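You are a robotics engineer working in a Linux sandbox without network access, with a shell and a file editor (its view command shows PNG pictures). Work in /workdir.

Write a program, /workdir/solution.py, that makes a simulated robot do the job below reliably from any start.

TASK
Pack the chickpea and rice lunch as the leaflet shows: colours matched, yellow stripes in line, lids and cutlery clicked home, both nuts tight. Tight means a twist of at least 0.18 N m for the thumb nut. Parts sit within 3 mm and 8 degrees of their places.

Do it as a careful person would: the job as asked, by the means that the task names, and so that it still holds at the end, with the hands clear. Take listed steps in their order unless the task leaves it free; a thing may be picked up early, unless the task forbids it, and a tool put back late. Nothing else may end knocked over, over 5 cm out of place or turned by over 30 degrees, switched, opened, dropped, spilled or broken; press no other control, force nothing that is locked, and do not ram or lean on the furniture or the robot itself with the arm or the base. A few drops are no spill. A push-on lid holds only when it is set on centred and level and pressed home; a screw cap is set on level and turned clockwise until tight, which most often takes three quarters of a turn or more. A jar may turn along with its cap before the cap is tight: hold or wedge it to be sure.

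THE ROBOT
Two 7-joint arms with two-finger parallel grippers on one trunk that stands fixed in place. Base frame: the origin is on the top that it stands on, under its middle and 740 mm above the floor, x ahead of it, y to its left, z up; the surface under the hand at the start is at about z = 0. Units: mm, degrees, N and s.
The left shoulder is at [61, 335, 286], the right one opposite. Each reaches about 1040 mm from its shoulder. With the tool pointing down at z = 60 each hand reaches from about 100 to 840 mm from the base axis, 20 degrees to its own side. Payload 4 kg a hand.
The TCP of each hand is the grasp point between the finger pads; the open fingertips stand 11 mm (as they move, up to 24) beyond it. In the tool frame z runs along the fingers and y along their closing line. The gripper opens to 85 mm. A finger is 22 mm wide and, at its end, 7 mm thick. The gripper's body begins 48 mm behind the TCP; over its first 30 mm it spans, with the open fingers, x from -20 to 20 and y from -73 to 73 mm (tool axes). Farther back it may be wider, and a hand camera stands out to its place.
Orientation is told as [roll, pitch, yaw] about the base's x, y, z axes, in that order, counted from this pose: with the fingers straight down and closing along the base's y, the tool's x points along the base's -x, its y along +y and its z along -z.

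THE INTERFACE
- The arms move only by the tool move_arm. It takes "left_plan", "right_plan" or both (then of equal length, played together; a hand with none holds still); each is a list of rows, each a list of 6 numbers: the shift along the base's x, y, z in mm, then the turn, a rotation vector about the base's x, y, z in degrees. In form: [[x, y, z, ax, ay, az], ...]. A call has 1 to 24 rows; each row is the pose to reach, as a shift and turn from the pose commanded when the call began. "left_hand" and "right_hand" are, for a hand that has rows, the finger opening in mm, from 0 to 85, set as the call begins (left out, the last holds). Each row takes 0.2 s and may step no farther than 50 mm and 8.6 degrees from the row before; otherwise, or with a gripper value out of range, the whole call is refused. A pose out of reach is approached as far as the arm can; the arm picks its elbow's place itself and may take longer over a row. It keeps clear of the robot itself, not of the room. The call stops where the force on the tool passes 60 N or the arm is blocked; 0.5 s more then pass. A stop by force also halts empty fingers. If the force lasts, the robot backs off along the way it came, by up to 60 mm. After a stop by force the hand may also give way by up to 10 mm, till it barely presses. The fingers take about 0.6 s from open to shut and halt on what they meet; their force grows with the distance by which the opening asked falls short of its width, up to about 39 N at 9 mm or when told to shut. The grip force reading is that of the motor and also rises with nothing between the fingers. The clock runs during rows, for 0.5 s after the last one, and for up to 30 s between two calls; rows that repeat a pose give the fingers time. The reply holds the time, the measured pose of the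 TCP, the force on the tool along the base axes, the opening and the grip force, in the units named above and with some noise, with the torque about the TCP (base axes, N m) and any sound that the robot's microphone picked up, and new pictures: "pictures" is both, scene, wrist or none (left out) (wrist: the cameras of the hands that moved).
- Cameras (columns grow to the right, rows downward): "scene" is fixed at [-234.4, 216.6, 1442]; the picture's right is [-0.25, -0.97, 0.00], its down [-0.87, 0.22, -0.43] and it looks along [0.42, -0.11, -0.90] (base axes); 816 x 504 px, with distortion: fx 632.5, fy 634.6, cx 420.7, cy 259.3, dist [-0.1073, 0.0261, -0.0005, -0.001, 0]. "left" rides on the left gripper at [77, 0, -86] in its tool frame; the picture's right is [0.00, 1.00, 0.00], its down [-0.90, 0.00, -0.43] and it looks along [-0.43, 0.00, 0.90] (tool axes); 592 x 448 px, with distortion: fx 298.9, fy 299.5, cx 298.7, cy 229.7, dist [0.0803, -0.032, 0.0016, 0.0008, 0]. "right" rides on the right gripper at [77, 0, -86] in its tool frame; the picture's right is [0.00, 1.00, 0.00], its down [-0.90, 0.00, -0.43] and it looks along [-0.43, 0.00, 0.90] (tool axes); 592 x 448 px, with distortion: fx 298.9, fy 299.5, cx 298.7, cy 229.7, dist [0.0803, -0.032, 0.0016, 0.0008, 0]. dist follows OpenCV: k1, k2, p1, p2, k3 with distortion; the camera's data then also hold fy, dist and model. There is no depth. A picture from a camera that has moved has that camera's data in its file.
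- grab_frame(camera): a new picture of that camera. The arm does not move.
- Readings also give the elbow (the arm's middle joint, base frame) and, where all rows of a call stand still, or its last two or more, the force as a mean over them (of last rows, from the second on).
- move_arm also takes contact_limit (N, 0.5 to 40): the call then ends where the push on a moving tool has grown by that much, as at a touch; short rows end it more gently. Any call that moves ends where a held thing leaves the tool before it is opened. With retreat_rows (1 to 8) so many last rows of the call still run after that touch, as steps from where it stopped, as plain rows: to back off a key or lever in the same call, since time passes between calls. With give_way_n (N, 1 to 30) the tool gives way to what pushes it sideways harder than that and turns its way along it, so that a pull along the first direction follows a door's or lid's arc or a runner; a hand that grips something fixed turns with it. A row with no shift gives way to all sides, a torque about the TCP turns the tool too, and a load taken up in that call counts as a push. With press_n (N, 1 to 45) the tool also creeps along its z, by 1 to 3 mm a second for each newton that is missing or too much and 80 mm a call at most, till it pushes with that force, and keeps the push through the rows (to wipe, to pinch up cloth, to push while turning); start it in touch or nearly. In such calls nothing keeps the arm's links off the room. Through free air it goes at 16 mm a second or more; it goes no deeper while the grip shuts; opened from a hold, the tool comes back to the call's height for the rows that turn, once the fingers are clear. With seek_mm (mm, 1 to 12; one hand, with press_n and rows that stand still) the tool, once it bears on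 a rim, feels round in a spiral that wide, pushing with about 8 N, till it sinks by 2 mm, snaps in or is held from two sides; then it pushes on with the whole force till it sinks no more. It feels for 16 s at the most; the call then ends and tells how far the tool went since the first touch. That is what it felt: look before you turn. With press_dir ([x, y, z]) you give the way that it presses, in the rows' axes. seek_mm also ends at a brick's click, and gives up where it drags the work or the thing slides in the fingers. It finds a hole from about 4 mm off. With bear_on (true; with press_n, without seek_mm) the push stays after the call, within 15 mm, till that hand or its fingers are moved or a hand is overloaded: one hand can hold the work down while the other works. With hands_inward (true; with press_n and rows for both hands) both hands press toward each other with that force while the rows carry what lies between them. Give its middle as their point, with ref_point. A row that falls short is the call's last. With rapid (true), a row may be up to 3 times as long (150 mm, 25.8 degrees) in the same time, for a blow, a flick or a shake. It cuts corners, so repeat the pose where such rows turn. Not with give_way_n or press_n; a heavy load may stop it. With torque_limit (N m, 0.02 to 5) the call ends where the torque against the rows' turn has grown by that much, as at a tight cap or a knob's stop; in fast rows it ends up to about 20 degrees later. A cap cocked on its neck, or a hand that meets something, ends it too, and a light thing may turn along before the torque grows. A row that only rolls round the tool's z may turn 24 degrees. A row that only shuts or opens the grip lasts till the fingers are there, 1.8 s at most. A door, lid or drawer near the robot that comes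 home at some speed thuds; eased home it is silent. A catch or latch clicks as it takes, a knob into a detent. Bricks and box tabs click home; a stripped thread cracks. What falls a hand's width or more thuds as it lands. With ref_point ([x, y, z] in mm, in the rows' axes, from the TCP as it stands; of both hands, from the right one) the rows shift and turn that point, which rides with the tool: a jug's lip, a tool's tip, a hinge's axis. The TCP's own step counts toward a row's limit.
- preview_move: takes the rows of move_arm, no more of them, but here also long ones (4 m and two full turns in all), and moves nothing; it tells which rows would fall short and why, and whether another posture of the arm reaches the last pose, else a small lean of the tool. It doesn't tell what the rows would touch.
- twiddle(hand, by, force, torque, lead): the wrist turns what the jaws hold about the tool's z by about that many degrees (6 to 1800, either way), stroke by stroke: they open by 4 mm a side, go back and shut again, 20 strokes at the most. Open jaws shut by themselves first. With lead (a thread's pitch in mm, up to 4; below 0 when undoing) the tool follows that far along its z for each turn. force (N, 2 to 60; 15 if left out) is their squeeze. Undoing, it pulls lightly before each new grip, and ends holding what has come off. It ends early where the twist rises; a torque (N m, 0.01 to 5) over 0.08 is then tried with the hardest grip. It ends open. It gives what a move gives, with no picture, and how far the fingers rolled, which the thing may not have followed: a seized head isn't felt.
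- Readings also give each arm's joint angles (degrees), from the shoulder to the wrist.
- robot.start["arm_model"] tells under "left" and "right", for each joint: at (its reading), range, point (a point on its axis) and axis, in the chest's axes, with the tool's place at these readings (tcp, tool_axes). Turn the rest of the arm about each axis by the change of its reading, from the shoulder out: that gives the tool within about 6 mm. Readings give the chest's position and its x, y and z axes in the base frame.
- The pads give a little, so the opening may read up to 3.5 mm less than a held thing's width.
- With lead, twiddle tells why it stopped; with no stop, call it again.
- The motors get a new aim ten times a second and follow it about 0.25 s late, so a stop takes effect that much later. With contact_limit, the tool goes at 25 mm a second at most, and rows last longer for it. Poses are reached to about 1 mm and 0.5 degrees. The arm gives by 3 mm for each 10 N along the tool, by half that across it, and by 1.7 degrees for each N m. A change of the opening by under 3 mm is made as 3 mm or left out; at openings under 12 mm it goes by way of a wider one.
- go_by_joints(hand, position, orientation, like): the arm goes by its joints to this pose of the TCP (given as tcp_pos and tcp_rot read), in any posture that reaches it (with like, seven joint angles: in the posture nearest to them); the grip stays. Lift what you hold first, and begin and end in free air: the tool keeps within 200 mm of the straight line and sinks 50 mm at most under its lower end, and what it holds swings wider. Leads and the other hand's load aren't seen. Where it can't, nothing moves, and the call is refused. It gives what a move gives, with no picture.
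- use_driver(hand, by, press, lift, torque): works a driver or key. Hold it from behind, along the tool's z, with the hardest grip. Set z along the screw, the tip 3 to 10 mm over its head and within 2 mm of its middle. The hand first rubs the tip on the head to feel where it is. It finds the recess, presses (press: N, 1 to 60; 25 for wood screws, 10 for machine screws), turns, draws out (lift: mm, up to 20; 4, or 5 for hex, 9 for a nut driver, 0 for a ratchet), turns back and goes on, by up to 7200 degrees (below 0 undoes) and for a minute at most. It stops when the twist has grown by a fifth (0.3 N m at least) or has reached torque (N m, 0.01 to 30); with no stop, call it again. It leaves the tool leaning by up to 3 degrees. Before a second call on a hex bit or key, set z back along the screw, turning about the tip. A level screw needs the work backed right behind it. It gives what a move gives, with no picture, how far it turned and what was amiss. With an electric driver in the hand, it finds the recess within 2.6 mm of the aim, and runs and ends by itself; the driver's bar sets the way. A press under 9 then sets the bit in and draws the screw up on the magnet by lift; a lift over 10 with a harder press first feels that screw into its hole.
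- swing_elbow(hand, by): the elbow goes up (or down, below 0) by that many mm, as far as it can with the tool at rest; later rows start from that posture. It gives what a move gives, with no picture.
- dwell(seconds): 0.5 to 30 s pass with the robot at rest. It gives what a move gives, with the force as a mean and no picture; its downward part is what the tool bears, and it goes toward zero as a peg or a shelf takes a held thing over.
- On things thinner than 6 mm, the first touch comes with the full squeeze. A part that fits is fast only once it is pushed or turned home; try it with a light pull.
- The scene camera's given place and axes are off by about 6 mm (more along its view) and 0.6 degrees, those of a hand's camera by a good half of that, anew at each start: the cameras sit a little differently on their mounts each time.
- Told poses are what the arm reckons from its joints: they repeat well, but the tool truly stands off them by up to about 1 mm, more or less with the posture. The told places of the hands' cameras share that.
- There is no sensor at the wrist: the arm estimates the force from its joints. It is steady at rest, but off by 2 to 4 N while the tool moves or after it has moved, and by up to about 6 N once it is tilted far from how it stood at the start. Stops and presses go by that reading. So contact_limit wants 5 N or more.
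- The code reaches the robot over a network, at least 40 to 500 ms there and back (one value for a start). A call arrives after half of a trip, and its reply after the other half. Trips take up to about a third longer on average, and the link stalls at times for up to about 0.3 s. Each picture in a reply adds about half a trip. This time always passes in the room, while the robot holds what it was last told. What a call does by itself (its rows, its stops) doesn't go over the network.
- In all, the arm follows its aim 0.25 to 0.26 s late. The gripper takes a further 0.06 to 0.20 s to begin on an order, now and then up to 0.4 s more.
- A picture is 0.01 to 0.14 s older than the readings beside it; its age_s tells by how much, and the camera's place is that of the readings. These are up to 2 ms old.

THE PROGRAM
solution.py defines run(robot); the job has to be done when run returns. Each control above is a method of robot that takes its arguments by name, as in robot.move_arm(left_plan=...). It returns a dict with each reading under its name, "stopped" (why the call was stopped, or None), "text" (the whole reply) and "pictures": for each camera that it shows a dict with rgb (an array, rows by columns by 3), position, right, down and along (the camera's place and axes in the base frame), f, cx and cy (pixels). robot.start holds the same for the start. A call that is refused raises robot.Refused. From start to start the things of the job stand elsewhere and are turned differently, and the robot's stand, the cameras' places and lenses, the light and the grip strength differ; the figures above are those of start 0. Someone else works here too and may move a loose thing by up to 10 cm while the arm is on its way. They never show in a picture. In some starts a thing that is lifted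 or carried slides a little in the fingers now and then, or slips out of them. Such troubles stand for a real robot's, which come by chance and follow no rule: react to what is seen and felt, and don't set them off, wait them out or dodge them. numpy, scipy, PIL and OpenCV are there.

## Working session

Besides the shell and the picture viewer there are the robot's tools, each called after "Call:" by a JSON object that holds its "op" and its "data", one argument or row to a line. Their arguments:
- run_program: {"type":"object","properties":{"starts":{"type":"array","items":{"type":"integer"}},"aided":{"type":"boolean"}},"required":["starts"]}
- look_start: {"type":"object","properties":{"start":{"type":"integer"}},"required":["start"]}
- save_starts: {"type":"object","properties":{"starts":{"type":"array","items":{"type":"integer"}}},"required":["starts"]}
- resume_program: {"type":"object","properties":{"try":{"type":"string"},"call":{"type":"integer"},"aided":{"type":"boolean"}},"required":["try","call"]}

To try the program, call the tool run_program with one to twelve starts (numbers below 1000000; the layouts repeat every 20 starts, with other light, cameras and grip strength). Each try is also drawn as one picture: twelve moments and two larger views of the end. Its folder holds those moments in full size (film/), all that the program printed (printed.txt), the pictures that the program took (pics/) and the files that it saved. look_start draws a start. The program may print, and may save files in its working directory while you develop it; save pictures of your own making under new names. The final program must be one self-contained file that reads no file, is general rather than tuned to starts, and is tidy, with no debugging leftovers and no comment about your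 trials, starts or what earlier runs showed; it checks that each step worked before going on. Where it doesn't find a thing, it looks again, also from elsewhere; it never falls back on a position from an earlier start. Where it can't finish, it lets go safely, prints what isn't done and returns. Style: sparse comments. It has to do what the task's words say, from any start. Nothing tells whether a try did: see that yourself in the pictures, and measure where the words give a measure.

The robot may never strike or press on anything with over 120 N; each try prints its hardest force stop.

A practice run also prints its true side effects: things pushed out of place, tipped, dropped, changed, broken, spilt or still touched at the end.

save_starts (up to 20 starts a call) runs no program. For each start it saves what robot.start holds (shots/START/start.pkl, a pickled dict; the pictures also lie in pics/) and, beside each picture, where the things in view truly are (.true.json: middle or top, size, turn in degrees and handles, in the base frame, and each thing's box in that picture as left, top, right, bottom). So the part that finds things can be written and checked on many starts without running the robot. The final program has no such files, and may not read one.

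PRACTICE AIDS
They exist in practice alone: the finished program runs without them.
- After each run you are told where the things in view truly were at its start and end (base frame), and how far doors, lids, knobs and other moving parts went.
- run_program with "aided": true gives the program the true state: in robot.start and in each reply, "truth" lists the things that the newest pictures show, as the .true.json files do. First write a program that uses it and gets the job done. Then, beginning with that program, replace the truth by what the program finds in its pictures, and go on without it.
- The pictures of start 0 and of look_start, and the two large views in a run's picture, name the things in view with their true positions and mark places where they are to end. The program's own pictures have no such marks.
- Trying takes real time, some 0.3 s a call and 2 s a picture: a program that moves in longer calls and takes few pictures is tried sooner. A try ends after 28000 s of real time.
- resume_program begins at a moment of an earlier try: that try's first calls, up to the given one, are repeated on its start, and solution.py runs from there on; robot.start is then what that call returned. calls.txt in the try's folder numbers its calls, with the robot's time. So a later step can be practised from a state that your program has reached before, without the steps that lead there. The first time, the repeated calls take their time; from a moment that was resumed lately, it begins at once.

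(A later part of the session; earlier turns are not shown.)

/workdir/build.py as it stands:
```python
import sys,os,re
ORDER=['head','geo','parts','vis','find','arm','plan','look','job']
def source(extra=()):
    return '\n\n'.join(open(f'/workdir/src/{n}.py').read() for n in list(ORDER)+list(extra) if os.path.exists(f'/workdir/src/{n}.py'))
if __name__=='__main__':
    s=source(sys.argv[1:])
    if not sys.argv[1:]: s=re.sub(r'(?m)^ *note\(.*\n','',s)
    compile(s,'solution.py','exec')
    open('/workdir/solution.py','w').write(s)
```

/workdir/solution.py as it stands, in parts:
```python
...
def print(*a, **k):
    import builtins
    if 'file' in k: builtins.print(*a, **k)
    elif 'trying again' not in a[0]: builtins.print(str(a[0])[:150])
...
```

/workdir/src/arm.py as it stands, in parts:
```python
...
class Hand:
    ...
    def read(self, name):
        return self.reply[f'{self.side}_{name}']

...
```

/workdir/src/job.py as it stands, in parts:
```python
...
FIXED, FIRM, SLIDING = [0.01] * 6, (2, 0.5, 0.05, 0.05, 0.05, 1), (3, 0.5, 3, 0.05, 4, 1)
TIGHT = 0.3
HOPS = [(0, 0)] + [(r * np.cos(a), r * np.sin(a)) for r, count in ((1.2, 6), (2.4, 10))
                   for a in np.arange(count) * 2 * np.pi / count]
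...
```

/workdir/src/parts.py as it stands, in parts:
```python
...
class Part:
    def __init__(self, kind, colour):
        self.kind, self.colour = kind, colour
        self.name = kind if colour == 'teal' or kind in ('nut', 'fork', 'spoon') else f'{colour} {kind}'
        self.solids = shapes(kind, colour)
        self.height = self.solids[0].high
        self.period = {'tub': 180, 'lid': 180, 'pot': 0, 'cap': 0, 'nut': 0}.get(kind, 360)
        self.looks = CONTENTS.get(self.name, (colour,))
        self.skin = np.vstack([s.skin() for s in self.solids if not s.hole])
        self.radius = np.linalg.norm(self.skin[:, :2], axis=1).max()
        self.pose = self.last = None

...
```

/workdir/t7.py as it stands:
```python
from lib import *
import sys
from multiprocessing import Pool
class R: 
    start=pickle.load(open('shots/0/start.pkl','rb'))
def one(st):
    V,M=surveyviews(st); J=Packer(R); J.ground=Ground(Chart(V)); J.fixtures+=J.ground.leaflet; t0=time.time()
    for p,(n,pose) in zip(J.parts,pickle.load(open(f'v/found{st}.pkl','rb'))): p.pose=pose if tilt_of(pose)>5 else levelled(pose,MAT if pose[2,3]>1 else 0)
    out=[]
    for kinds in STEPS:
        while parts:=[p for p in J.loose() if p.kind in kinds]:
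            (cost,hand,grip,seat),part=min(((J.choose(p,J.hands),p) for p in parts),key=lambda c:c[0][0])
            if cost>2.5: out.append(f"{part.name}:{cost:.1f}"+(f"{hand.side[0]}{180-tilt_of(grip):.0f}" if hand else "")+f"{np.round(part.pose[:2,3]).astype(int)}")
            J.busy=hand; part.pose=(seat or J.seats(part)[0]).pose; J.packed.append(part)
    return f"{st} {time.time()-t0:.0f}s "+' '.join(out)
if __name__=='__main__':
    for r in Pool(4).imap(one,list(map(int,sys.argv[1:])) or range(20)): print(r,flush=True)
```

```bash
cd /workdir; sed -n '/^nut \[/,$p' runs/020_start27/log.txt | grep -vE "^guide|^before|^  view" | sed -E 's/the twist at the wrist rose to the torque asked for/TIGHT/' | cut -c1-190 | head -130
```

```text
nut [474.7 265.7 122.0 y-0.0 t0.0] [474.7 265.6 121.0 y-0.0 t0.0] 0.86
  twiddle 180.00 2 None [474.0 265.6 148.6 y50.2 t0.2] 59.75 [-4.3, 27.3, -18.3, 104.7, 10.9, 49.9, 110.7] [0.33, 0.06, 0.3]
  twiddle 180.00 2 None [474.0 265.6 148.1 y50.5 t0.1] 60.08 [8.9, 25.8, 0.3, 105.4, -0.1, 48.9, 120.9] [0.24, 0.12, 0.31]
  twiddle 180.00 2 None [474.7 265.8 148.8 y50.8 t0.1] 60.36 [10.2, 25.7, 2.0, 105.4, -1.1, 48.9, 121.6] [0.33, 0.25, 0.06]
  call 166 twiddle TIGHT []
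  twiddle 68.00 2 TIGHT [474.8 266.0 148.4 y-157.4 t0.2] 212.15 [53.4, 42.5, 72.3, 107.1, -45.0, 65.4, 13.0] [0.3, 0.22, 0.14]
===== tighten 608.00
box [474.2 161.1 6.0 y-90.0 t0.0] [-1.4 -0.6 0.0 y-0.0 t0.0] 0.56
nut [474.2 55.1 122.0 y-0.0 t0.0] [474.5 54.2 121.4 y-0.0 t0.0] 0.78
  twiddle 180.00 2 None [474.1 54.4 148.6 y26.1 t0.2] 60.21 [11.5, 40.0, -37.0, 88.5, 26.2, 60.6, 98.8] [0.06, 0.1, 0.13]
  twiddle 180.00 2 None [473.7 53.9 148.2 y25.7 t0.2] 59.97 [33.3, 34.4, -0.4, 89.6, 0.3, 56.3, 120.5] [0.44, 0.41, 0.17]
  twiddle 180.00 2 None [474.1 53.7 148.5 y25.6 t0.2] 59.97 [27.2, 35.0, -10.3, 89.3, 7.4, 56.5, 114.6] [0.35, 0.2, 0.2]
  call 185 twiddle TIGHT []
  twiddle 47.00 2 TIGHT [474.3 53.8 148.8 y-162.0 t0.6] 232.27 [70.3, 48.2, 66.6, 91.8, -46.5, 71.1, -12.9] [0.27, 0.18, 0.13]
===== tighten 587.00
box [474.5 159.5 6.0 y-90.1 t0.0] [1.6 0.4 -0.0 y-0.1 t0.0] 0.60
nut [474.7 265.5 121.0 y-0.0 t0.0] [474.7 265.2 119.6 y-0.0 t0.0] 0.89
  call 195 twiddle TIGHT []
  twiddle 28.00 2 TIGHT [474.3 265.6 149.0 y-159.7 t0.2] 209.82 [21.4, 26.1, 17.8, 105.7, -10.2, 49.9, -19.1] [0.49, 0.14, 0.22]
===== tighten 28.00
===== fork 0.81 left [-23.0 0.0 26.5 y-0.0 t0.0] True
measure fork [343.7 135.8 6.4 y75.5 t2.7] 0.79 [344.0 136.1 6.0 y75.6 t0.0] 0.78
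grip fork 14.10 34.80 [1.6, -1.0, 1.2]
held (-1.15 0.28 0.31) 0.76
hold 0.62 (-0.53 -0.03 -0.00) 0.65 (1.07 -0.18 -1.90) 1.64 0.72
box [474.5 160.1 6.0 y-90.1 t0.0] [-0.6 -0.1 0.0 y0.0 t0.0] 0.61
hold 0.58 (-0.62 -0.08 -0.00) 0.65 (1.19 -0.14 -2.10) 1.79 0.65
box [474.3 159.9 6.0 y-90.2 t0.0] [0.2 -0.2 0.0 y-0.1 t0.0] 0.60
  hop 0 0 [0.3 -0.1 3.1 y-0.1 t0.0] [0.8, -1.1, 0.0]
  down [0.6 0.1 0.9 y-0.2 t0.0] [2.3, -1.8, 1.7]
  press 14 [0.4 0.3 0.9 y-0.1 t0.0] False
  call 220 move_arm stopped in row 8 (left hand): the force on the tool changed by as much as was asked; the commanded pose now li ['heard: snap']
  press 24 [0.3 0.0 -0.3 y-0.2 t0.1] True
box [474.2 160.0 6.0 y-90.2 t0.0] [-0.0 -0.1 -0.0 y-0.0 t0.0] 0.64
RESULT fork [-0.4 0.2 0.0 y-0.2 t0.0] 0.71
===== spoon 5.11 left [-10.8 -0.0 28.5 y180.0 t30.0] True
measure spoon [255.1 137.5 11.6 y-90.1 t3.3] 0.78 [255.0 141.0 6.0 y-90.2 t0.0] 0.77
grip spoon 14.10 34.80 [1.2, -1.3, 0.3]
held (1.03 -0.40 -0.20) 0.45
hold 0.43 (-0.03 0.10 0.03) 0.43 (-0.58 0.14 1.17) 0.69 0.56
box [474.4 159.6 6.0 y-90.2 t0.0] [0.4 0.2 0.0 y-0.0 t0.0] 0.62
hold 0.44 (-0.02 -0.07 0.03) 0.45 (-0.59 0.03 1.13) 0.73 0.57
box [474.4 159.7 6.0 y-90.4 t0.0] [-0.1 -0.1 0.0 y-0.2 t0.0] 0.55
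  hop 0 0 [0.2 0.4 4.4 y0.1 t0.2] [1.8, -1.9, 2.9]
  down [0.4 0.2 4.4 y0.1 t0.2] [2.0, -2.6, -0.1]
  press 14 [0.3 0.4 4.1 y0.0 t0.1] False
  press 24 [0.8 1.0 5.1 y0.1 t0.0] False
  call 247 move_arm stopped in row 13 (left hand): the force on the tool changed by as much as was asked; the commanded pose now l ['heard: snap']
  press 34 [2.1 0.7 -0.4 y0.0 t0.2] True
box [474.5 159.7 6.0 y-90.3 t0.0] [-0.1 0.1 -0.0 y0.1 t0.0] 0.69
RESULT spoon [-0.4 -0.1 0.0 y0.1 t0.0] 0.76
  free 2 143.67 143.90 [0.23, 0.24, 0.18]
  free 2 141.67 141.70 [0.13, 0.39, 0.22]
  free 2 139.67 139.80 [0.11, 0.3, 0.2]
  free -2 141.67 141.70 [0.06, 0.06, 0.21]
  free -2 143.67 143.80 [0.45, 0.14, 0.2]
  free -2 145.67 145.80 [0.32, 0.33, 0.13]
  free -2 147.67 147.60 [0.38, 0.34, 0.11]
shut [0.17, 0.36, 0.25] 25.60
  step -0.50 148.17 148.30 [0.31, 0.11, 0.22] [2.2, 0.0, 0.3] 25.60
  step -0.50 148.67 148.90 [0.36, 0.25, 0.25] [1.4, -0.2, 0.5] 25.60
  step -0.50 149.17 149.50 [0.4, 0.24, 0.31] [1.0, -0.5, 0.7] 25.30
  step -0.50 149.67 149.60 [0.36, 0.27, 0.36] [1.3, -0.3, 0.7] 25.30
  step -0.50 150.17 150.00 [0.18, 0.22, 0.27] [0.7, 0.2, 0.9] 25.30
  step -0.50 150.67 150.40 [0.38, 0.21, 0.17] [1.6, -0.4, 0.2] 25.30
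  step -2 152.67 152.30 [0.32, 0.19, -0.18] [0.4, -0.4, 2.4] 25.30
  step -2 154.67 154.30 [0.43, 0.21, 0.07] [1.4, -1.2, 1.9] 25.30
  step -2 156.67 156.40 [0.23, 0.01, -0.01] [0.2, 0.3, 1.7] 25.00
  step -2 158.67 158.30 [0.52, 0.08, 0.0] [1.0, -0.6, 1.7] 25.00
  step -2 160.67 160.40 [0.63, 0.02, 0.1] [0.5, -1.6, 1.1] 25.00
  step -2 162.67 162.40 [0.2, 0.19, 0.0] [1.0, 0.1, 0.9] 25.00
  step -10 172.67 172.90 [0.29, 0.19, 0.18] [0.0, 1.3, 2.2] 25.00
  step -10 -177.33 -177.20 [0.32, 0.31, 0.02] [0.5, 1.9, 1.5] 25.00
  step -10 -167.33 -167.30 [0.37, 0.24, 0.22] [0.2, 0.4, 1.4] 25.00
  step 5 -172.33 -171.80 [0.06, 0.01, 0.15] [-1.2, 2.1, 2.8] 25.00
  step 5 -177.33 -176.80 [0.43, 0.22, 0.35] [0.6, 0.6, 0.1] 25.00
  step 5 177.67 177.90 [0.26, 0.38, 0.4] [1.2, -0.3, 0.3] 25.00
  step 5 172.67 173.00 [0.34, 0.23, 0.23] [1.3, -0.4, 0.9] 25.00
  step 2 170.67 171.10 [0.42, 0.2, 0.21] [1.4, -1.0, -0.1] 25.00
  step 2 168.67 169.10 [0.15, 0.05, 0.36] [0.4, -0.8, 1.1] 25.00
  step 2 166.67 167.10 [0.18, 0.08, 0.26] [0.2, -0.3, 0.6] 25.00
  step 2 164.67 165.30 [0.33, 0.07, 0.45] [0.4, -1.5, 1.1] 25.00
  step 2 162.67 163.00 [0.27, 0.24, 0.31] [0.8, -0.8, 0.7] 25.00
  step 2 160.67 161.20 [0.38, 0.35, 0.28] [1.5, -2.0, 1.8] 25.00
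  step 2 158.67 159.10 [0.23, 0.17, 0.49] [1.2, 0.1, 0.1] 25.00
  step 2 156.67 157.20 [0.21, 0.25, 0.48] [1.4, -0.2, 0.0] 25.00
  step 2 154.67 155.20 [0.07, 0.01, 0.55] [0.2, -0.1, 1.4] 25.00
  step 2 152.67 153.40 [0.1, 0.3, 0.51] [1.2, 0.3, 0.7] 25.00
  step 2 150.67 151.40 [0.32, 0.28, 0.6] [1.5, -1.6, 0.3] 25.00
  step 2 148.67 149.50 [0.3, -0.03, 0.55] [-1.0, -0.8, 1.6] 25.00
  step 2 146.67 147.30 [0.51, 0.18, 0.63] [0.0, -2.0, 2.3] 25.00
  step 2 144.67 145.50 [0.22, 0.08, 0.62] [0.1, -0.8, 1.6] 25.00
  step 2 142.67 143.40 [0.23, 0.11, 0.58] [0.3, -1.1, 0.8] 25.30
  step 2 140.67 141.40 [0.27, 0.09, 0.75] [0.2, -0.6, 1.8] 25.30
  step 2 138.67 139.50 [0.53, -0.11, 0.59] [-0.4, -1.7, 0.8] 25.30
  step 2 136.67 137.50 [0.31, 0.33, 0.69] [1.4, -0.3, 1.9] 25.30
  step 2 134.67 135.50 [0.16, 0.21, 0.75] [0.6, -0.9, 0.3] 25.30
  step 2 132.67 133.60 [0.11, 0.29, 0.67] [0.6, -0.2, 1.1] 25.30
box [474.8 159.3 6.0 y-90.2 t0.0] [0.5 0.3 -0.0 y0.1 t0.0] 0.61
nut [475.2 265.3 119.6 y-0.0 t0.0] [475.0 265.2 119.3 y-0.0 t0.0] 0.88
  call 311 twiddle TIGHT []
  twiddle 29.00 2 TIGHT [474.5 265.5 148.3 y-159.9 t0.2] 209.48 [16.7, 25.8, 11.3, 105.7, -6.8, 49.1, -22.1] [0.43, 0.22, 0.3]
===== harder 0.40 29.00
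box [474.9 158.9 6.0 y-90.3 t0.0] [0.4 0.1 0.0 y-0.0 t0.0] 0.63
nut [475.4 264.9 119.3 y-0.0 t0.0] [475.2 264.8 119.2 y-0.0 t0.0] 0.90
  call 320 twiddle TIGHT []
  twiddle 51.00 2 TIGHT [474.6 265.4 149.2 y-161.0 t0.1] 208.62 [15.3, 25.7, 9.1, 105.5, -5.1, 49.2, -22.8] [0.23, 0.28, 0.33]
===== harder 0.55 51.00
box [474.9 159.0 6.0 y-90.3 t0.0] [-0.1 -0.0 -0.0 y-0.0 t0.0] 0.62
nut [475.4 265.0 119.2 y-0.0 t0.0] [475.2 264.9 119.0 y-0.0 t0.0] 0.87
  call 329 twiddle TIGHT []
  twiddle 139.00 4 TIGHT [474.7 265.4 148.5 y50.9 t0.4] 60.23 [-13.9, 30.0, -32.2, 104.2, 19.4, 51.7, 102.0] [0.2, 0.24, 0.13]
===== harder 0.80 139.00
box [474.7 160.4 6.0 y-90.3 t0.0] [-1.4 -0.2 -0.0 y-0.0 t0.0] 0.68
cpu 20.59
```

View /workdir/runs/020_start27/film.png

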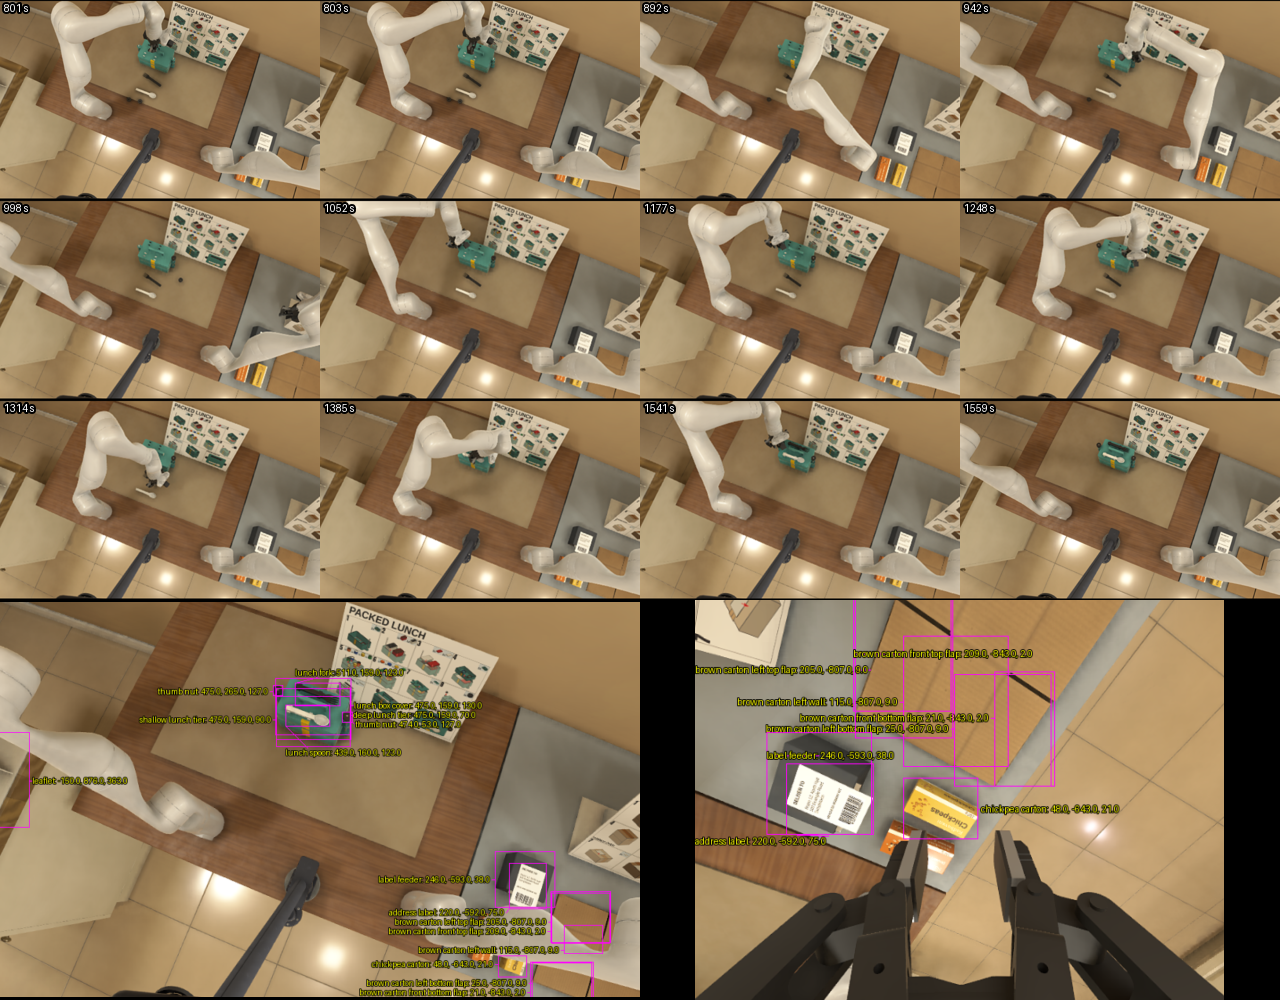

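```bash
cd /workdir && for d in runs/017_* runs/018_* runs/019_* runs/020_*; do echo "$d $(stat -c %y $d/solution.py | cut -c12-19) $(ls -tr $d/pics | head -1 | xargs -I{} stat -c %y $d/pics/{} | cut -c12-19) $(stat -c %y $d/log.txt | cut -c12-19) $(stat -c %y $d/film.png | cut -c12-19) $(tail -1 $d/calls.txt)"; done; ls runs/020_start27/pics | tail -3; python3 - <<'E'
import sys; sys.path.insert(0,'/workdir')
import re,collections
T=collections.Counter();N=collections.Counter()
for d in ('018_start27',):
    last=0
    for l in open(f'/workdir/runs/{d}/replies.txt'):
        m=re.match(r"(\d+) (\w+) (\{.*\}) => t: ([\d.]+)",l)
        if m:
            k=m[2]+' '+','.join(sorted(re.sub('left_|right_','',a) for a in eval(m[3]) if m[2]=='move_arm')); T[k]+=float(m[4])-last; N[k]+=1; last=float(m[4])
for k in T: print(k,N[k],round(T[k]))
E
```

```text
runs/017_start21 01:08:38 00:00:00 01:47:40 00:00:00 781 1787.7 s move_arm
runs/017_start23 01:08:37 00:00:00 01:30:54 00:00:00 540 1089.0 s preview_move
runs/017_start24 01:08:38 00:00:00 01:30:37 00:00:00 532 1057.1 s preview_move
runs/017_start25 01:08:38 00:00:00 01:19:53 00:00:00 343 633.9 s preview_move
runs/018_start22 02:02:20 00:00:00 02:18:12 00:00:00 504 828.9 s preview_move
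runs/018_start27 02:02:21 00:00:00 02:18:57 00:00:00 485 905.3 s preview_move
runs/019_start27 02:22:15 00:00:00 02:36:50 00:00:00 640 1211.1 s move_arm
runs/020_start27 02:38:20 00:00:00 02:49:25 00:00:00 762 1559.2 s move_arm
813_left.png
823_left.json
823_left.png
move_arm  63 157
go_by_joints  2 7
move_arm hand 53 196
move_arm hand,pictures 66 204
move_arm pictures 46 141
move_arm contact_limit,pictures 16 36
move_arm contact_limit 53 118
swing_elbow  20 46
move_arm torque_limit 1 1
```

```bash
cd /workdir && python3 - <<'E'
def sub(f,a,b):
    s=open(f).read(); assert s.count(a)>=1,(f,a); open(f,'w').write(s.replace(a,b,1))
sub('/workdir/src/parts.py',"for s in self.solids if not s.hole])","for s in self.solids if not s.hole and s.high - s.low > 1])")
sub('/workdir/src/job.py',"TIGHT = 0.3\n","TIGHT = 0.35\n")
E
OMP_NUM_THREADS=1 python3 t7.py 7 8 && python3 build.py x_log
```

```text
7 16s red tub:2.9l10[313 429] white lid:2.9l0[347 316] red lid:6.9l30[182 392] nut:10.5r10[183 220]
8 18s red tub:3.0l0[332 474] red lid:5.7l30[181 448] white lid:6.6r20[175 207] nut:9.2l10[563 285] fork:2.9l10[356 142]
```

Call:
{"op": "run_program", "data": {
  "starts": [26,28,30,31,32,33,34,35,36,37,38,39]
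}}

```text
start 26: the program ran to its end; ended at 1604 s after 680 calls; force stops 0; side effects: none; picture: runs/021_start26/film.png
truly, at the start (base frame, mm): deep lunch tier middle [415.0, 217.0, 70.0], turned -90.0 degrees; rice tub middle [227.0, 659.0, 29.0], turned 19.0 degrees; chickpea tub middle [249.0, 518.0, 29.0], turned -88.0 degrees; shallow lunch tier middle [463.0, 485.0, 28.0], turned 19.0 degrees; cilantro pot middle [152.0, -253.0, 15.0], turned -8.0 degrees; lemon pot middle [147.0, 2.0, 21.0], turned 77.0 degrees; yogurt pot middle [288.0, -73.0, 21.0], turned -11.0 degrees; chili pot middle [280.0, -15.0, 21.0], turned -90.0 degrees; lunch box cover middle [414.0, -83.0, 24.0], turned -90.0 degrees; rice tub lid middle [248.0, 343.0, 12.0], turned -92.0 degrees; chickpea tub lid middle [248.0, 431.0, 12.0], turned -92.0 degrees; green pot cap middle [216.0, -13.0, 12.0], turned -125.0 degrees; yellow pot cap middle [137.0, -158.0, 12.0], turned 69.0 degrees; orange pot cap middle [256.0, 92.0, 12.0], turned 22.0 degrees; lunch fork middle [256.0, 199.0, 12.0], turned -90.0 degrees; thumb nut middle [142.0, 67.0, 14.0], turned -142.0 degrees
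truly, at the end (base frame, mm): deep lunch tier middle [416.0, 219.0, 70.0], turned -91.0 degrees; shallow lunch tier middle [416.0, 219.0, 90.0], turned -91.0 degrees; lunch box cover middle [416.0, 219.0, 130.0], turned -91.0 degrees; lunch spoon middle [380.0, 220.0, 123.0], turned -91.0 degrees; lunch fork middle [452.0, 219.0, 123.0], turned -91.0 degrees; thumb nut middle [414.0, 113.0, 127.0], turned 162.0 degrees; thumb nut middle [418.0, 325.0, 127.0], turned -107.0 degrees; leaflet middle [-200.0, 923.0, 363.0], turned 180.0 degrees; brown carton left wall middle [65.0, -757.0, 9.0], turned to 2.0 degrees (shut 90.0, open 0.0); brown carton left top flap middle [155.0, -757.0, 9.0], turned to 0.0 degrees (shut 90.0, open 0.0); brown carton front top flap middle [159.0, -793.0, 2.0], turned to 0.0 degrees (shut 90.0, open 0.0); brown carton left bottom flap middle [-25.0, -757.0, 9.0], turned to 0.0 degrees (shut 90.0, open 0.0); brown carton front bottom flap middle [-29.0, -793.0, 2.0], turned to 0.0 degrees (shut 90.0, open 0.0); address label middle [170.0, -542.0, 75.0], turned -90.0 degrees; brown carton back wall middle [65.0, -962.0, 12.0], turned to 178.0 degrees (shut 90.0, open 0.0); brown carton back top flap middle [159.0, -962.0, 12.0], turned to 0.0 degrees (shut 90.0, open 0.0)
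truly, parts that move: brown carton left wall turns from 90 (shut) to 0 (open) degrees: 2 at the start, 2 to 2 on the way, 2 at the end; brown carton left top flap turns from 90 (shut) to 0 (open) degrees: 0 at the start, 0 to 0 on the way, 0 at the end; brown carton front top flap turns from 90 (shut) to 0 (open) degrees: 0 at the start, 0 to 0 on the way, 0 at the end; brown carton left bottom flap turns from 90 (shut) to 0 (open) degrees: 0 at the start, 0 to 0 on the way, 0 at the end; brown carton front bottom flap turns from 90 (shut) to 0 (open) degrees: 0 at the start, 0 to 0 on the way, 0 at the end; brown carton back wall turns from 90 (shut) to 0 (open) degrees: 178 at the start, 178 to 178 on the way, 178 at the end; brown carton back top flap turns from 90 (shut) to 0 (open) degrees: 0 at the start, 0 to 0 on the way, 0 at the end
The lunch is packed.

start 28: the program ran to its end; ended at 1556 s after 668 calls; force stops 0; side effects: none; picture: runs/021_start28/film.png
truly, at the start (base frame, mm): deep lunch tier middle [475.0, 191.0, 70.0], turned -90.0 degrees; rice tub middle [275.0, 621.0, 29.0], turned 134.0 degrees; chickpea tub middle [334.0, 471.0, 29.0], turned -35.0 degrees; shallow lunch tier middle [515.0, 526.0, 28.0], turned -100.0 degrees; cilantro pot middle [352.0, -137.0, 21.0], turned 4.0 degrees; lemon pot middle [419.0, 28.0, 21.0], turned -150.0 degrees; yogurt pot middle [361.0, -202.0, 21.0], turned 138.0 degrees; chili pot middle [219.0, -298.0, 15.0], turned -124.0 degrees; lunch box cover middle [480.0, -174.0, 24.0], turned -97.0 degrees; rice tub lid middle [179.0, 201.0, 10.0], turned 7.0 degrees; chickpea tub lid middle [181.0, 447.0, 11.0], turned -84.0 degrees; green pot cap middle [193.0, -2.0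, 12.0], turned 12.0 degrees; yellow pot cap middle [194.0, 99.0, 12.0], turned -120.0 degrees; blue pot cap middle [348.0, -25.0, 12.0], turned -62.0 degrees; orange pot cap middle [261.0, -3.0, 12.0], turned -9.0 degrees; lunch spoon middle [257.0, 172.0, 12.0], turned -90.0 degrees
truly, at the end (base frame, mm): deep lunch tier middle [477.0, 192.0, 70.0], turned -91.0 degrees; shallow lunch tier middle [478.0, 192.0, 90.0], turned -91.0 degrees; lunch box cover middle [478.0, 192.0, 130.0], turned -91.0 degrees; lunch spoon middle [442.0, 194.0, 123.0], turned -92.0 degrees; lunch fork middle [514.0, 192.0, 123.0], turned -91.0 degrees; thumb nut middle [474.0, 86.0, 127.0], turned 137.0 degrees; thumb nut middle [479.0, 298.0, 127.0], turned 52.0 degrees; leaflet middle [-161.0, 877.0, 363.0], turned -180.0 degrees; brown carton left wall middle [115.0, -807.0, 9.0], turned to 2.0 degrees (shut 90.0, open 0.0); brown carton left bottom flap middle [25.0, -807.0, 9.0], turned to 0.0 degrees (shut 90.0, open 0.0); brown carton middle [115.0, -843.0, 2.0], turned -90.0 degrees; address label middle [220.0, -592.0, 75.0], turned -90.0 degrees; brown carton front bottom flap middle [21.0, -843.0, 2.0], turned to 0.0 degrees (shut 90.0, open 0.0); brown carton left top flap middle [205.0, -807.0, 9.0], turned to 0.0 degrees (shut 90.0, open 0.0); chickpea carton middle [48.0, -643.0, 21.0], turned 0.0 degrees; brown carton front top flap middle [209.0, -843.0, 2.0], turned to 0.0 degrees (shut 90.0, open 0.0)
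truly, parts that move: brown carton left wall turns from 90 (shut) to 0 (open) degrees: 2 at the start, 2 to 2 on the way, 2 at the end; brown carton left bottom flap turns from 90 (shut) to 0 (open) degrees: 0 at the start, 0 to 0 on the way, 0 at the end; brown carton front bottom flap turns from 90 (shut) to 0 (open) degrees: 0 at the start, 0 to 0 on the way, 0 at the end; brown carton left top flap turns from 90 (shut) to 0 (open) degrees: 0 at the start, 0 to 0 on the way, 0 at the end; brown carton front top flap turns from 90 (shut) to 0 (open) degrees: 0 at the start, 0 to 0 on the way, 0 at the end
The lunch is packed.

start 30: the program ran to its end; ended at 1765 s after 708 calls; force stops 0; side effects: none; picture: runs/021_start30/film.png
truly, at the start (base frame, mm): deep lunch tier middle [472.0, 160.0, 70.0], turned 89.0 degrees; rice tub middle [253.0, 676.0, 27.0], turned 117.0 degrees; shallow lunch tier middle [544.0, 392.0, 28.0], turned 19.0 degrees; cilantro pot middle [177.0, 79.0, 19.0], turned 30.0 degrees; lemon pot middle [336.0, 40.0, 21.0], turned -74.0 degrees; yogurt pot middle [342.0, -235.0, 20.0], turned -136.0 degrees; chili pot middle [262.0, -254.0, 15.0], turned -107.0 degrees; lunch box cover middle [475.0, -90.0, 24.0], turned -90.0 degrees; rice tub lid middle [305.0, 335.0, 12.0], turned -92.0 degrees; chickpea tub lid middle [350.0, 433.0, 12.0], turned -179.0 degrees; green pot cap middle [344.0, -104.0, 12.0], turned -83.0 degrees; yellow pot cap middle [187.0, -191.0, 11.0], turned 132.0 degrees; blue pot cap middle [382.0, -22.0, 12.0], turned 180.0 degrees; orange pot cap middle [225.0, -100.0, 12.0], turned -179.0 degrees; lunch spoon middle [221.0, 196.0, 12.0], turned 35.0 degrees; lunch fork middle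 [315.0, 191.0, 12.0], turned -90.0 degrees
truly, at the end (base frame, mm): deep lunch tier middle [472.0, 161.0, 70.0], turned 89.0 degrees; shallow lunch tier middle [472.0, 160.0, 90.0], turned 89.0 degrees; lunch box cover middle [472.0, 160.0, 130.0], turned 89.0 degrees; lunch spoon middle [508.0, 159.0, 123.0], turned 89.0 degrees; lunch fork middle [436.0, 161.0, 123.0], turned 89.0 degrees; thumb nut middle [474.0, 266.0, 127.0], turned -22.0 degrees; thumb nut middle [469.0, 55.0, 127.0], turned 134.0 degrees; leaflet middle [-150.0, 923.0, 363.0], turned 180.0 degrees; brown carton left wall middle [115.0, -757.0, 9.0], turned to 2.0 degrees (shut 90.0, open 0.0); brown carton left bottom flap middle [25.0, -757.0, 9.0], turned to 0.0 degrees (shut 90.0, open 0.0); brown carton front bottom flap middle [21.0, -793.0, 2.0], turned to 0.0 degrees (shut 90.0, open 0.0); brown carton left top flap middle [205.0, -757.0, 9.0], turned to 0.0 degrees (shut 90.0, open 0.0); brown carton front top flap middle [209.0, -793.0, 2.0], turned to 0.0 degrees (shut 90.0, open 0.0); brown carton back wall middle [115.0, -962.0, 12.0], turned to 178.0 degrees (shut 90.0, open 0.0); chickpea carton middle [48.0, -592.0, 21.0], turned 0.0 degrees; brown carton back bottom flap middle [21.0, -962.0, 12.0], turned to 0.0 degrees (shut 90.0, open 0.0)
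truly, parts that move: brown carton left wall turns from 90 (shut) to 0 (open) degrees: 2 at the start, 2 to 2 on the way, 2 at the end; brown carton left bottom flap turns from 90 (shut) to 0 (open) degrees: 0 at the start, 0 to 0 on the way, 0 at the end; brown carton front bottom flap turns from 90 (shut) to 0 (open) degrees: 0 at the start, 0 to 0 on the way, 0 at the end; brown carton left top flap turns from 90 (shut) to 0 (open) degrees: 0 at the start, 0 to 0 on the way, 0 at the end; brown carton front top flap turns from 90 (shut) to 0 (open) degrees: 0 at the start, 0 to 0 on the way, 0 at the end; brown carton back wall turns from 90 (shut) to 0 (open) degrees: 178 at the start, 178 to 178 on the way, 178 at the end; brown carton back bottom flap turns from 90 (shut) to 0 (open) degrees: 0 at the start, 0 to 0 on the way, 0 at the end
The lunch is packed.

start 31: the program did not end by itself; ended at 87 s after 33 calls; force stops 0; side effects: none; picture: runs/021_start31/film.png
truly, at the start (base frame, mm): deep lunch tier middle [423.0, 110.0, 70.0], turned -90.0 degrees; rice tub middle [201.0, 534.0, 29.0], turned -22.0 degrees; chickpea tub middle [255.0, 410.0, 29.0], turned -88.0 degrees; shallow lunch tier middle [444.0, 365.0, 28.0], turned 98.0 degrees; cilantro pot middle [235.0, -309.0, 21.0], turned 8.0 degrees; lemon pot middle [247.0, -206.0, 21.0], turned 122.0 degrees; yogurt pot middle [313.0, -246.0, 21.0], turned -30.0 degrees; chili pot middle [129.0, 46.0, 19.0], turned 96.0 degrees; lunch box cover middle [425.0, -190.0, 24.0], turned -90.0 degrees; rice tub lid middle [294.0, 229.0, 12.0], turned 75.0 degrees; chickpea tub lid middle [255.0, 323.0, 12.0], turned -92.0 degrees; green pot cap middle [143.0, -302.0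, 12.0], turned 1.0 degrees; yellow pot cap middle [177.0, -216.0, 12.0], turned 111.0 degrees; blue pot cap middle [275.0, 137.0, 12.0], turned 110.0 degrees; orange pot cap middle [137.0, -132.0, 11.0], turned -14.0 degrees; lunch spoon middle [133.0, 196.0, 10.0], turned -102.0 degrees
truly, at the end (base frame, mm): deep lunch tier middle [423.0, 110.0, 70.0], turned -90.0 degrees; rice tub middle [201.0, 534.0, 29.0], turned -22.0 degrees; chickpea tub middle [255.0, 410.0, 29.0], turned -88.0 degrees; shallow lunch tier middle [444.0, 365.0, 28.0], turned 98.0 degrees; cilantro pot middle [235.0, -309.0, 21.0], turned 8.0 degrees; lemon pot middle [247.0, -206.0, 21.0], turned 122.0 degrees; yogurt pot middle [313.0, -246.0, 21.0], turned -30.0 degrees; chili pot middle [129.0, 46.0, 19.0], turned 96.0 degrees; lunch box cover middle [425.0, -190.0, 24.0], turned -90.0 degrees; rice tub lid middle [294.0, 229.0, 12.0], turned 75.0 degrees; chickpea tub lid middle [255.0, 323.0, 12.0], turned -92.0 degrees; green pot cap middle [143.0, -302.0, 12.0], turned 1.0 degrees; yellow pot cap middle [177.0, -216.0, 12.0], turned 111.0 degrees; blue pot cap middle [275.0, 137.0, 12.0], turned 110.0 degrees; orange pot cap middle [137.0, -132.0, 11.0], turned -14.0 degrees; lunch spoon middle [133.0, 196.0, 10.0], turned -102.0 degrees

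start 32: the simulator could not run this start; take another

start 33: the program ran to its end; ended at 1704 s after 737 calls; force stops 0; side effects: none; picture: runs/021_start33/film.png
truly, at the start (base frame, mm): deep lunch tier middle [473.0, 160.0, 70.0], turned -90.0 degrees; rice tub middle [328.0, 602.0, 29.0], turned 53.0 degrees; chickpea tub middle [305.0, 460.0, 29.0], turned -88.0 degrees; shallow lunch tier middle [547.0, 458.0, 28.0], turned 7.0 degrees; cilantro pot middle [281.0, 34.0, 21.0], turned 36.0 degrees; lemon pot middle [343.0, -148.0, 21.0], turned -58.0 degrees; yogurt pot middle [173.0, -190.0, 18.0], turned -143.0 degrees; chili pot middle [375.0, -69.0, 21.0], turned -136.0 degrees; lunch box cover middle [475.0, -140.0, 24.0], turned -90.0 degrees; rice tub lid middle [179.0, 227.0, 11.0], turned -87.0 degrees; chickpea tub lid middle [305.0, 373.0, 12.0], turned -92.0 degrees; green pot cap middle [192.0, -64.0, 12.0], turned 47.0 degrees; yellow pot cap middle [463.0, -304.0, 6.0], turned -7.0 degrees; blue pot cap middle [313.0, -297.0, 9.0], turned -103.0 degrees; orange pot cap middle [231.0, -267.0, 12.0], turned -21.0 degrees; lunch spoon middle [182.0, 58.0, 9.0], turned -93.0 degrees
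truly, at the end (base frame, mm): deep lunch tier middle [474.0, 161.0, 70.0], turned -90.0 degrees; shallow lunch tier middle [474.0, 161.0, 90.0], turned -90.0 degrees; lunch box cover middle [474.0, 161.0, 130.0], turned -90.0 degrees; lunch spoon middle [438.0, 162.0, 123.0], turned -90.0 degrees; lunch fork middle [510.0, 161.0, 123.0], turned -90.0 degrees; thumb nut middle [474.0, 267.0, 127.0], turned -22.0 degrees; thumb nut middle [473.0, 55.0, 127.0], turned -110.0 degrees; brown carton left wall middle [115.0, -807.0, 9.0], turned to 2.0 degrees (shut 90.0, open 0.0); brown carton left bottom flap middle [25.0, -807.0, 9.0], turned to 0.0 degrees (shut 90.0, open 0.0); brown carton middle [115.0, -843.0, 2.0], turned -90.0 degrees; address label middle [220.0, -592.0, 75.0], turned -90.0 degrees; brown carton front bottom flap middle [21.0, -843.0, 2.0], turned to 0.0 degrees (shut 90.0, open 0.0); brown carton left top flap middle [205.0, -807.0, 9.0], turned to 0.0 degrees (shut 90.0, open 0.0); chickpea carton middle [48.0, -643.0, 21.0], turned 0.0 degrees; brown carton front top flap middle [209.0, -843.0, 2.0], turned to 0.0 degrees (shut 90.0, open 0.0); label feeder middle [246.0, -593.0, 38.0], turned -90.0 degrees
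truly, parts that move: brown carton left wall turns from 90 (shut) to 0 (open) degrees: 2 at the start, 2 to 2 on the way, 2 at the end; brown carton left bottom flap turns from 90 (shut) to 0 (open) degrees: 0 at the start, 0 to 0 on the way, 0 at the end; brown carton front bottom flap turns from 90 (shut) to 0 (open) degrees: 0 at the start, 0 to 0 on the way, 0 at the end; brown carton left top flap turns from 90 (shut) to 0 (open) degrees: 0 at the start, 0 to 0 on the way, 0 at the end; brown carton front top flap turns from 90 (shut) to 0 (open) degrees: 0 at the start, 0 to 0 on the way, 0 at the end
The lunch is packed.

start 34: the simulator could not run this start; take another

start 35: the simulator could not run this start; take another

start 36: the program ran to its end; ended at 1588 s after 741 calls; force stops 0; side effects: none; picture: runs/021_start36/film.png
truly, at the start (base frame, mm): deep lunch tier middle [473.0, 110.0, 70.0], turned -90.0 degrees; chickpea tub middle [184.0, 411.0, 28.0], turned 153.0 degrees; shallow lunch tier middle [501.0, 362.0, 28.0], turned -42.0 degrees; cilantro pot middle [350.0, -233.0, 21.0], turned -15.0 degrees; lemon pot middle [375.0, -3.0, 21.0], turned -70.0 degrees; yogurt pot middle [193.0, -169.0, 21.0], turned -84.0 degrees; chili pot middle [369.0, 156.0, 21.0], turned -109.0 degrees; lunch box cover middle [475.0, -190.0, 24.0], turned -90.0 degrees; rice tub lid middle [305.0, 235.0, 12.0], turned -92.0 degrees; chickpea tub lid middle [305.0, 323.0, 12.0], turned -92.0 degrees; green pot cap middle [370.0, 85.0, 12.0], turned -153.0 degrees; yellow pot cap middle [238.0, -337.0, 10.0], turned 58.0 degrees; blue pot cap middle [187.0, 103.0, 11.0], turned -59.0 degrees; orange pot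 cap middle [260.0, -201.0, 12.0], turned -90.0 degrees; lunch spoon middle [309.0, -102.0, 12.0], turned -124.0 degrees; lunch fork middle [191.0, -58.0, 12.0], turned -108.0 degrees
truly, at the end (base frame, mm): deep lunch tier middle [473.0, 110.0, 70.0], turned -91.0 degrees; shallow lunch tier middle [474.0, 110.0, 90.0], turned -91.0 degrees; lunch box cover middle [474.0, 111.0, 130.0], turned -91.0 degrees; lunch spoon middle [438.0, 112.0, 123.0], turned -91.0 degrees; lunch fork middle [510.0, 111.0, 123.0], turned -91.0 degrees; thumb nut middle [472.0, 4.0, 127.0], turned 73.0 degrees; thumb nut middle [474.0, 216.0, 127.0], turned -26.0 degrees; leaflet middle [-190.0, 833.0, 363.0], turned -179.0 degrees; address label middle [220.0, -642.0, 75.0], turned -90.0 degrees; chickpea carton middle [48.0, -692.0, 21.0], turned 0.0 degrees; brown carton left wall middle [115.0, -857.0, 9.0], turned to 2.0 degrees (shut 90.0, open 0.0); brown carton left bottom flap middle [25.0, -857.0, 9.0], turned to 0.0 degrees (shut 90.0, open 0.0); brown carton left top flap middle [205.0, -857.0, 9.0], turned to 0.0 degrees (shut 90.0, open 0.0); brown carton front bottom flap middle [21.0, -893.0, 2.0], turned to 0.0 degrees (shut 90.0, open 0.0); label feeder middle [246.0, -643.0, 38.0], turned -90.0 degrees; brown carton front top flap middle [209.0, -893.0, 2.0], turned to 0.0 degrees (shut 90.0, open 0.0)
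truly, parts that move: brown carton left wall turns from 90 (shut) to 0 (open) degrees: 2 at the start, 2 to 2 on the way, 2 at the end; brown carton left bottom flap turns from 90 (shut) to 0 (open) degrees: 0 at the start, 0 to 0 on the way, 0 at the end; brown carton left top flap turns from 90 (shut) to 0 (open) degrees: 0 at the start, 0 to 0 on the way, 0 at the end; brown carton front bottom flap turns from 90 (shut) to 0 (open) degrees: 0 at the start, 0 to 0 on the way, 0 at the end; brown carton front top flap turns from 90 (shut) to 0 (open) degrees: 0 at the start, 0 to 0 on the way, 0 at the end
The lunch is packed.

start 37: the program ran to its end; ended at 1903 s after 711 calls; force stops 0; side effects: none; picture: runs/021_start37/film.png
truly, at the start (base frame, mm): deep lunch tier middle [463.0, 182.0, 70.0], turned -88.0 degrees; rice tub middle [267.0, 606.0, 29.0], turned -4.0 degrees; chickpea tub middle [287.0, 477.0, 29.0], turned -86.0 degrees; shallow lunch tier middle [463.0, 520.0, 28.0], turned 90.0 degrees; cilantro pot middle [358.0, -200.0, 21.0], turned 16.0 degrees; lemon pot middle [239.0, 102.0, 21.0], turned -30.0 degrees; yogurt pot middle [414.0, -304.0, 15.0], turned 140.0 degrees; chili pot middle [178.0, -55.0, 19.0], turned 79.0 degrees; lunch box cover middle [473.0, -118.0, 24.0], turned -88.0 degrees; rice tub lid middle [292.0, 302.0, 12.0], turned -90.0 degrees; chickpea tub lid middle [290.0, 390.0, 12.0], turned -90.0 degrees; green pot cap middle [255.0, 21.0, 12.0], turned -88.0 degrees; yellow pot cap middle [271.0, -243.0, 12.0], turned 25.0 degrees; blue pot cap middle [251.0, -139.0, 12.0], turned -1.0 degrees; orange pot cap middle [323.0, -51.0, 12.0], turned -113.0 degrees; lunch spoon middle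 [189.0, 188.0, 12.0], turned -144.0 degrees
truly, at the end (base frame, mm): deep lunch tier middle [464.0, 184.0, 70.0], turned -89.0 degrees; shallow lunch tier middle [464.0, 183.0, 90.0], turned -89.0 degrees; lunch box cover middle [464.0, 183.0, 130.0], turned -89.0 degrees; lunch spoon middle [428.0, 183.0, 123.0], turned -89.0 degrees; lunch fork middle [500.0, 185.0, 123.0], turned -89.0 degrees; thumb nut middle [462.0, 290.0, 127.0], turned 24.0 degrees; thumb nut middle [466.0, 78.0, 127.0], turned -111.0 degrees; leaflet middle [-149.0, 877.0, 363.0], turned -179.0 degrees; brown carton left wall middle [115.0, -807.0, 9.0], turned to 2.0 degrees (shut 90.0, open 0.0); brown carton left bottom flap middle [25.0, -807.0, 9.0], turned to 0.0 degrees (shut 90.0, open 0.0); address label middle [220.0, -592.0, 75.0], turned -90.0 degrees; brown carton front bottom flap middle [21.0, -843.0, 2.0], turned to 0.0 degrees (shut 90.0, open 0.0); brown carton left top flap middle [205.0, -807.0, 9.0], turned to 0.0 degrees (shut 90.0, open 0.0); chickpea carton middle [48.0, -643.0, 21.0], turned 0.0 degrees; brown carton front top flap middle [209.0, -843.0, 2.0], turned to 0.0 degrees (shut 90.0, open 0.0); label feeder middle [246.0, -593.0, 38.0], turned -90.0 degrees
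truly, parts that move: brown carton left wall turns from 90 (shut) to 0 (open) degrees: 2 at the start, 2 to 2 on the way, 2 at the end; brown carton left bottom flap turns from 90 (shut) to 0 (open) degrees: 0 at the start, 0 to 0 on the way, 0 at the end; brown carton front bottom flap turns from 90 (shut) to 0 (open) degrees: 0 at the start, 0 to 0 on the way, 0 at the end; brown carton left top flap turns from 90 (shut) to 0 (open) degrees: 0 at the start, 0 to 0 on the way, 0 at the end; brown carton front top flap turns from 90 (shut) to 0 (open) degrees: 0 at the start, 0 to 0 on the way, 0 at the end
The lunch is packed.

start 38: the simulator could not run this start; take another

start 39: the program ran to its end; ended at 1561 s after 692 calls; force stops 0; side effects: none; picture: runs/021_start39/film.png
truly, at the start (base frame, mm): deep lunch tier middle [468.0, 100.0, 70.0], turned -90.0 degrees; rice tub middle [341.0, 503.0, 29.0], turned -136.0 degrees; chickpea tub middle [172.0, 501.0, 28.0], turned -162.0 degrees; shallow lunch tier middle [540.0, 391.0, 28.0], turned 46.0 degrees; cilantro pot middle [192.0, -48.0, 21.0], turned -46.0 degrees; chili pot middle [344.0, -286.0, 21.0], turned 130.0 degrees; lunch box cover middle [473.0, -200.0, 24.0], turned -90.0 degrees; rice tub lid middle [304.0, 187.0, 12.0], turned 168.0 degrees; chickpea tub lid middle [179.0, 184.0, 11.0], turned 3.0 degrees; green pot cap middle [180.0, -394.0, 6.0], turned 94.0 degrees; yellow pot cap middle [270.0, -276.0, 12.0], turned 55.0 degrees; blue pot cap middle [293.0, -70.0, 12.0], turned 115.0 degrees; orange pot cap middle [331.0, -203.0, 12.0], turned 95.0 degrees; lunch spoon middle [210.0, 52.0, 12.0], turned 19.0 degrees; lunch fork middle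 [246.0, 322.0, 12.0], turned 11.0 degrees; thumb nut middle [567.0, 208.0, 14.0], turned -142.0 degrees
truly, at the end (base frame, mm): deep lunch tier middle [469.0, 101.0, 70.0], turned -90.0 degrees; shallow lunch tier middle [469.0, 100.0, 90.0], turned -90.0 degrees; lunch box cover middle [469.0, 101.0, 130.0], turned -90.0 degrees; lunch spoon middle [433.0, 102.0, 123.0], turned -90.0 degrees; lunch fork middle [505.0, 102.0, 123.0], turned -90.0 degrees; thumb nut middle [469.0, -5.0, 127.0], turned -177.0 degrees; thumb nut middle [469.0, 207.0, 127.0], turned -179.0 degrees; leaflet middle [-150.0, 773.0, 363.0], turned -180.0 degrees; address label middle [220.0, -692.0, 75.0], turned -90.0 degrees; chickpea carton middle [48.0, -742.0, 21.0], turned 0.0 degrees; label feeder middle [246.0, -693.0, 38.0], turned -90.0 degrees; brown carton left wall middle [115.0, -907.0, 9.0], turned to 2.0 degrees (shut 90.0, open 0.0); rice box middle [48.0, -643.0, 20.0], turned 3.0 degrees; brown carton left bottom flap middle [25.0, -907.0, 9.0], turned to 0.0 degrees (shut 90.0, open 0.0); brown carton left top flap middle [205.0, -907.0, 9.0], turned to 0.0 degrees (shut 90.0, open 0.0); brown carton front bottom flap middle [21.0, -943.0, 2.0], turned to 0.0 degrees (shut 90.0, open 0.0)
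truly, parts that move: brown carton left wall turns from 90 (shut) to 0 (open) degrees: 2 at the start, 2 to 2 on the way, 2 at the end; brown carton left bottom flap turns from 90 (shut) to 0 (open) degrees: 0 at the start, 0 to 0 on the way, 0 at the end; brown carton left top flap turns from 90 (shut) to 0 (open) degrees: 0 at the start, 0 to 0 on the way, 0 at the end; brown carton front bottom flap turns from 90 (shut) to 0 (open) degrees: 0 at the start, 0 to 0 on the way, 0 at the end
The lunch is packed.
```

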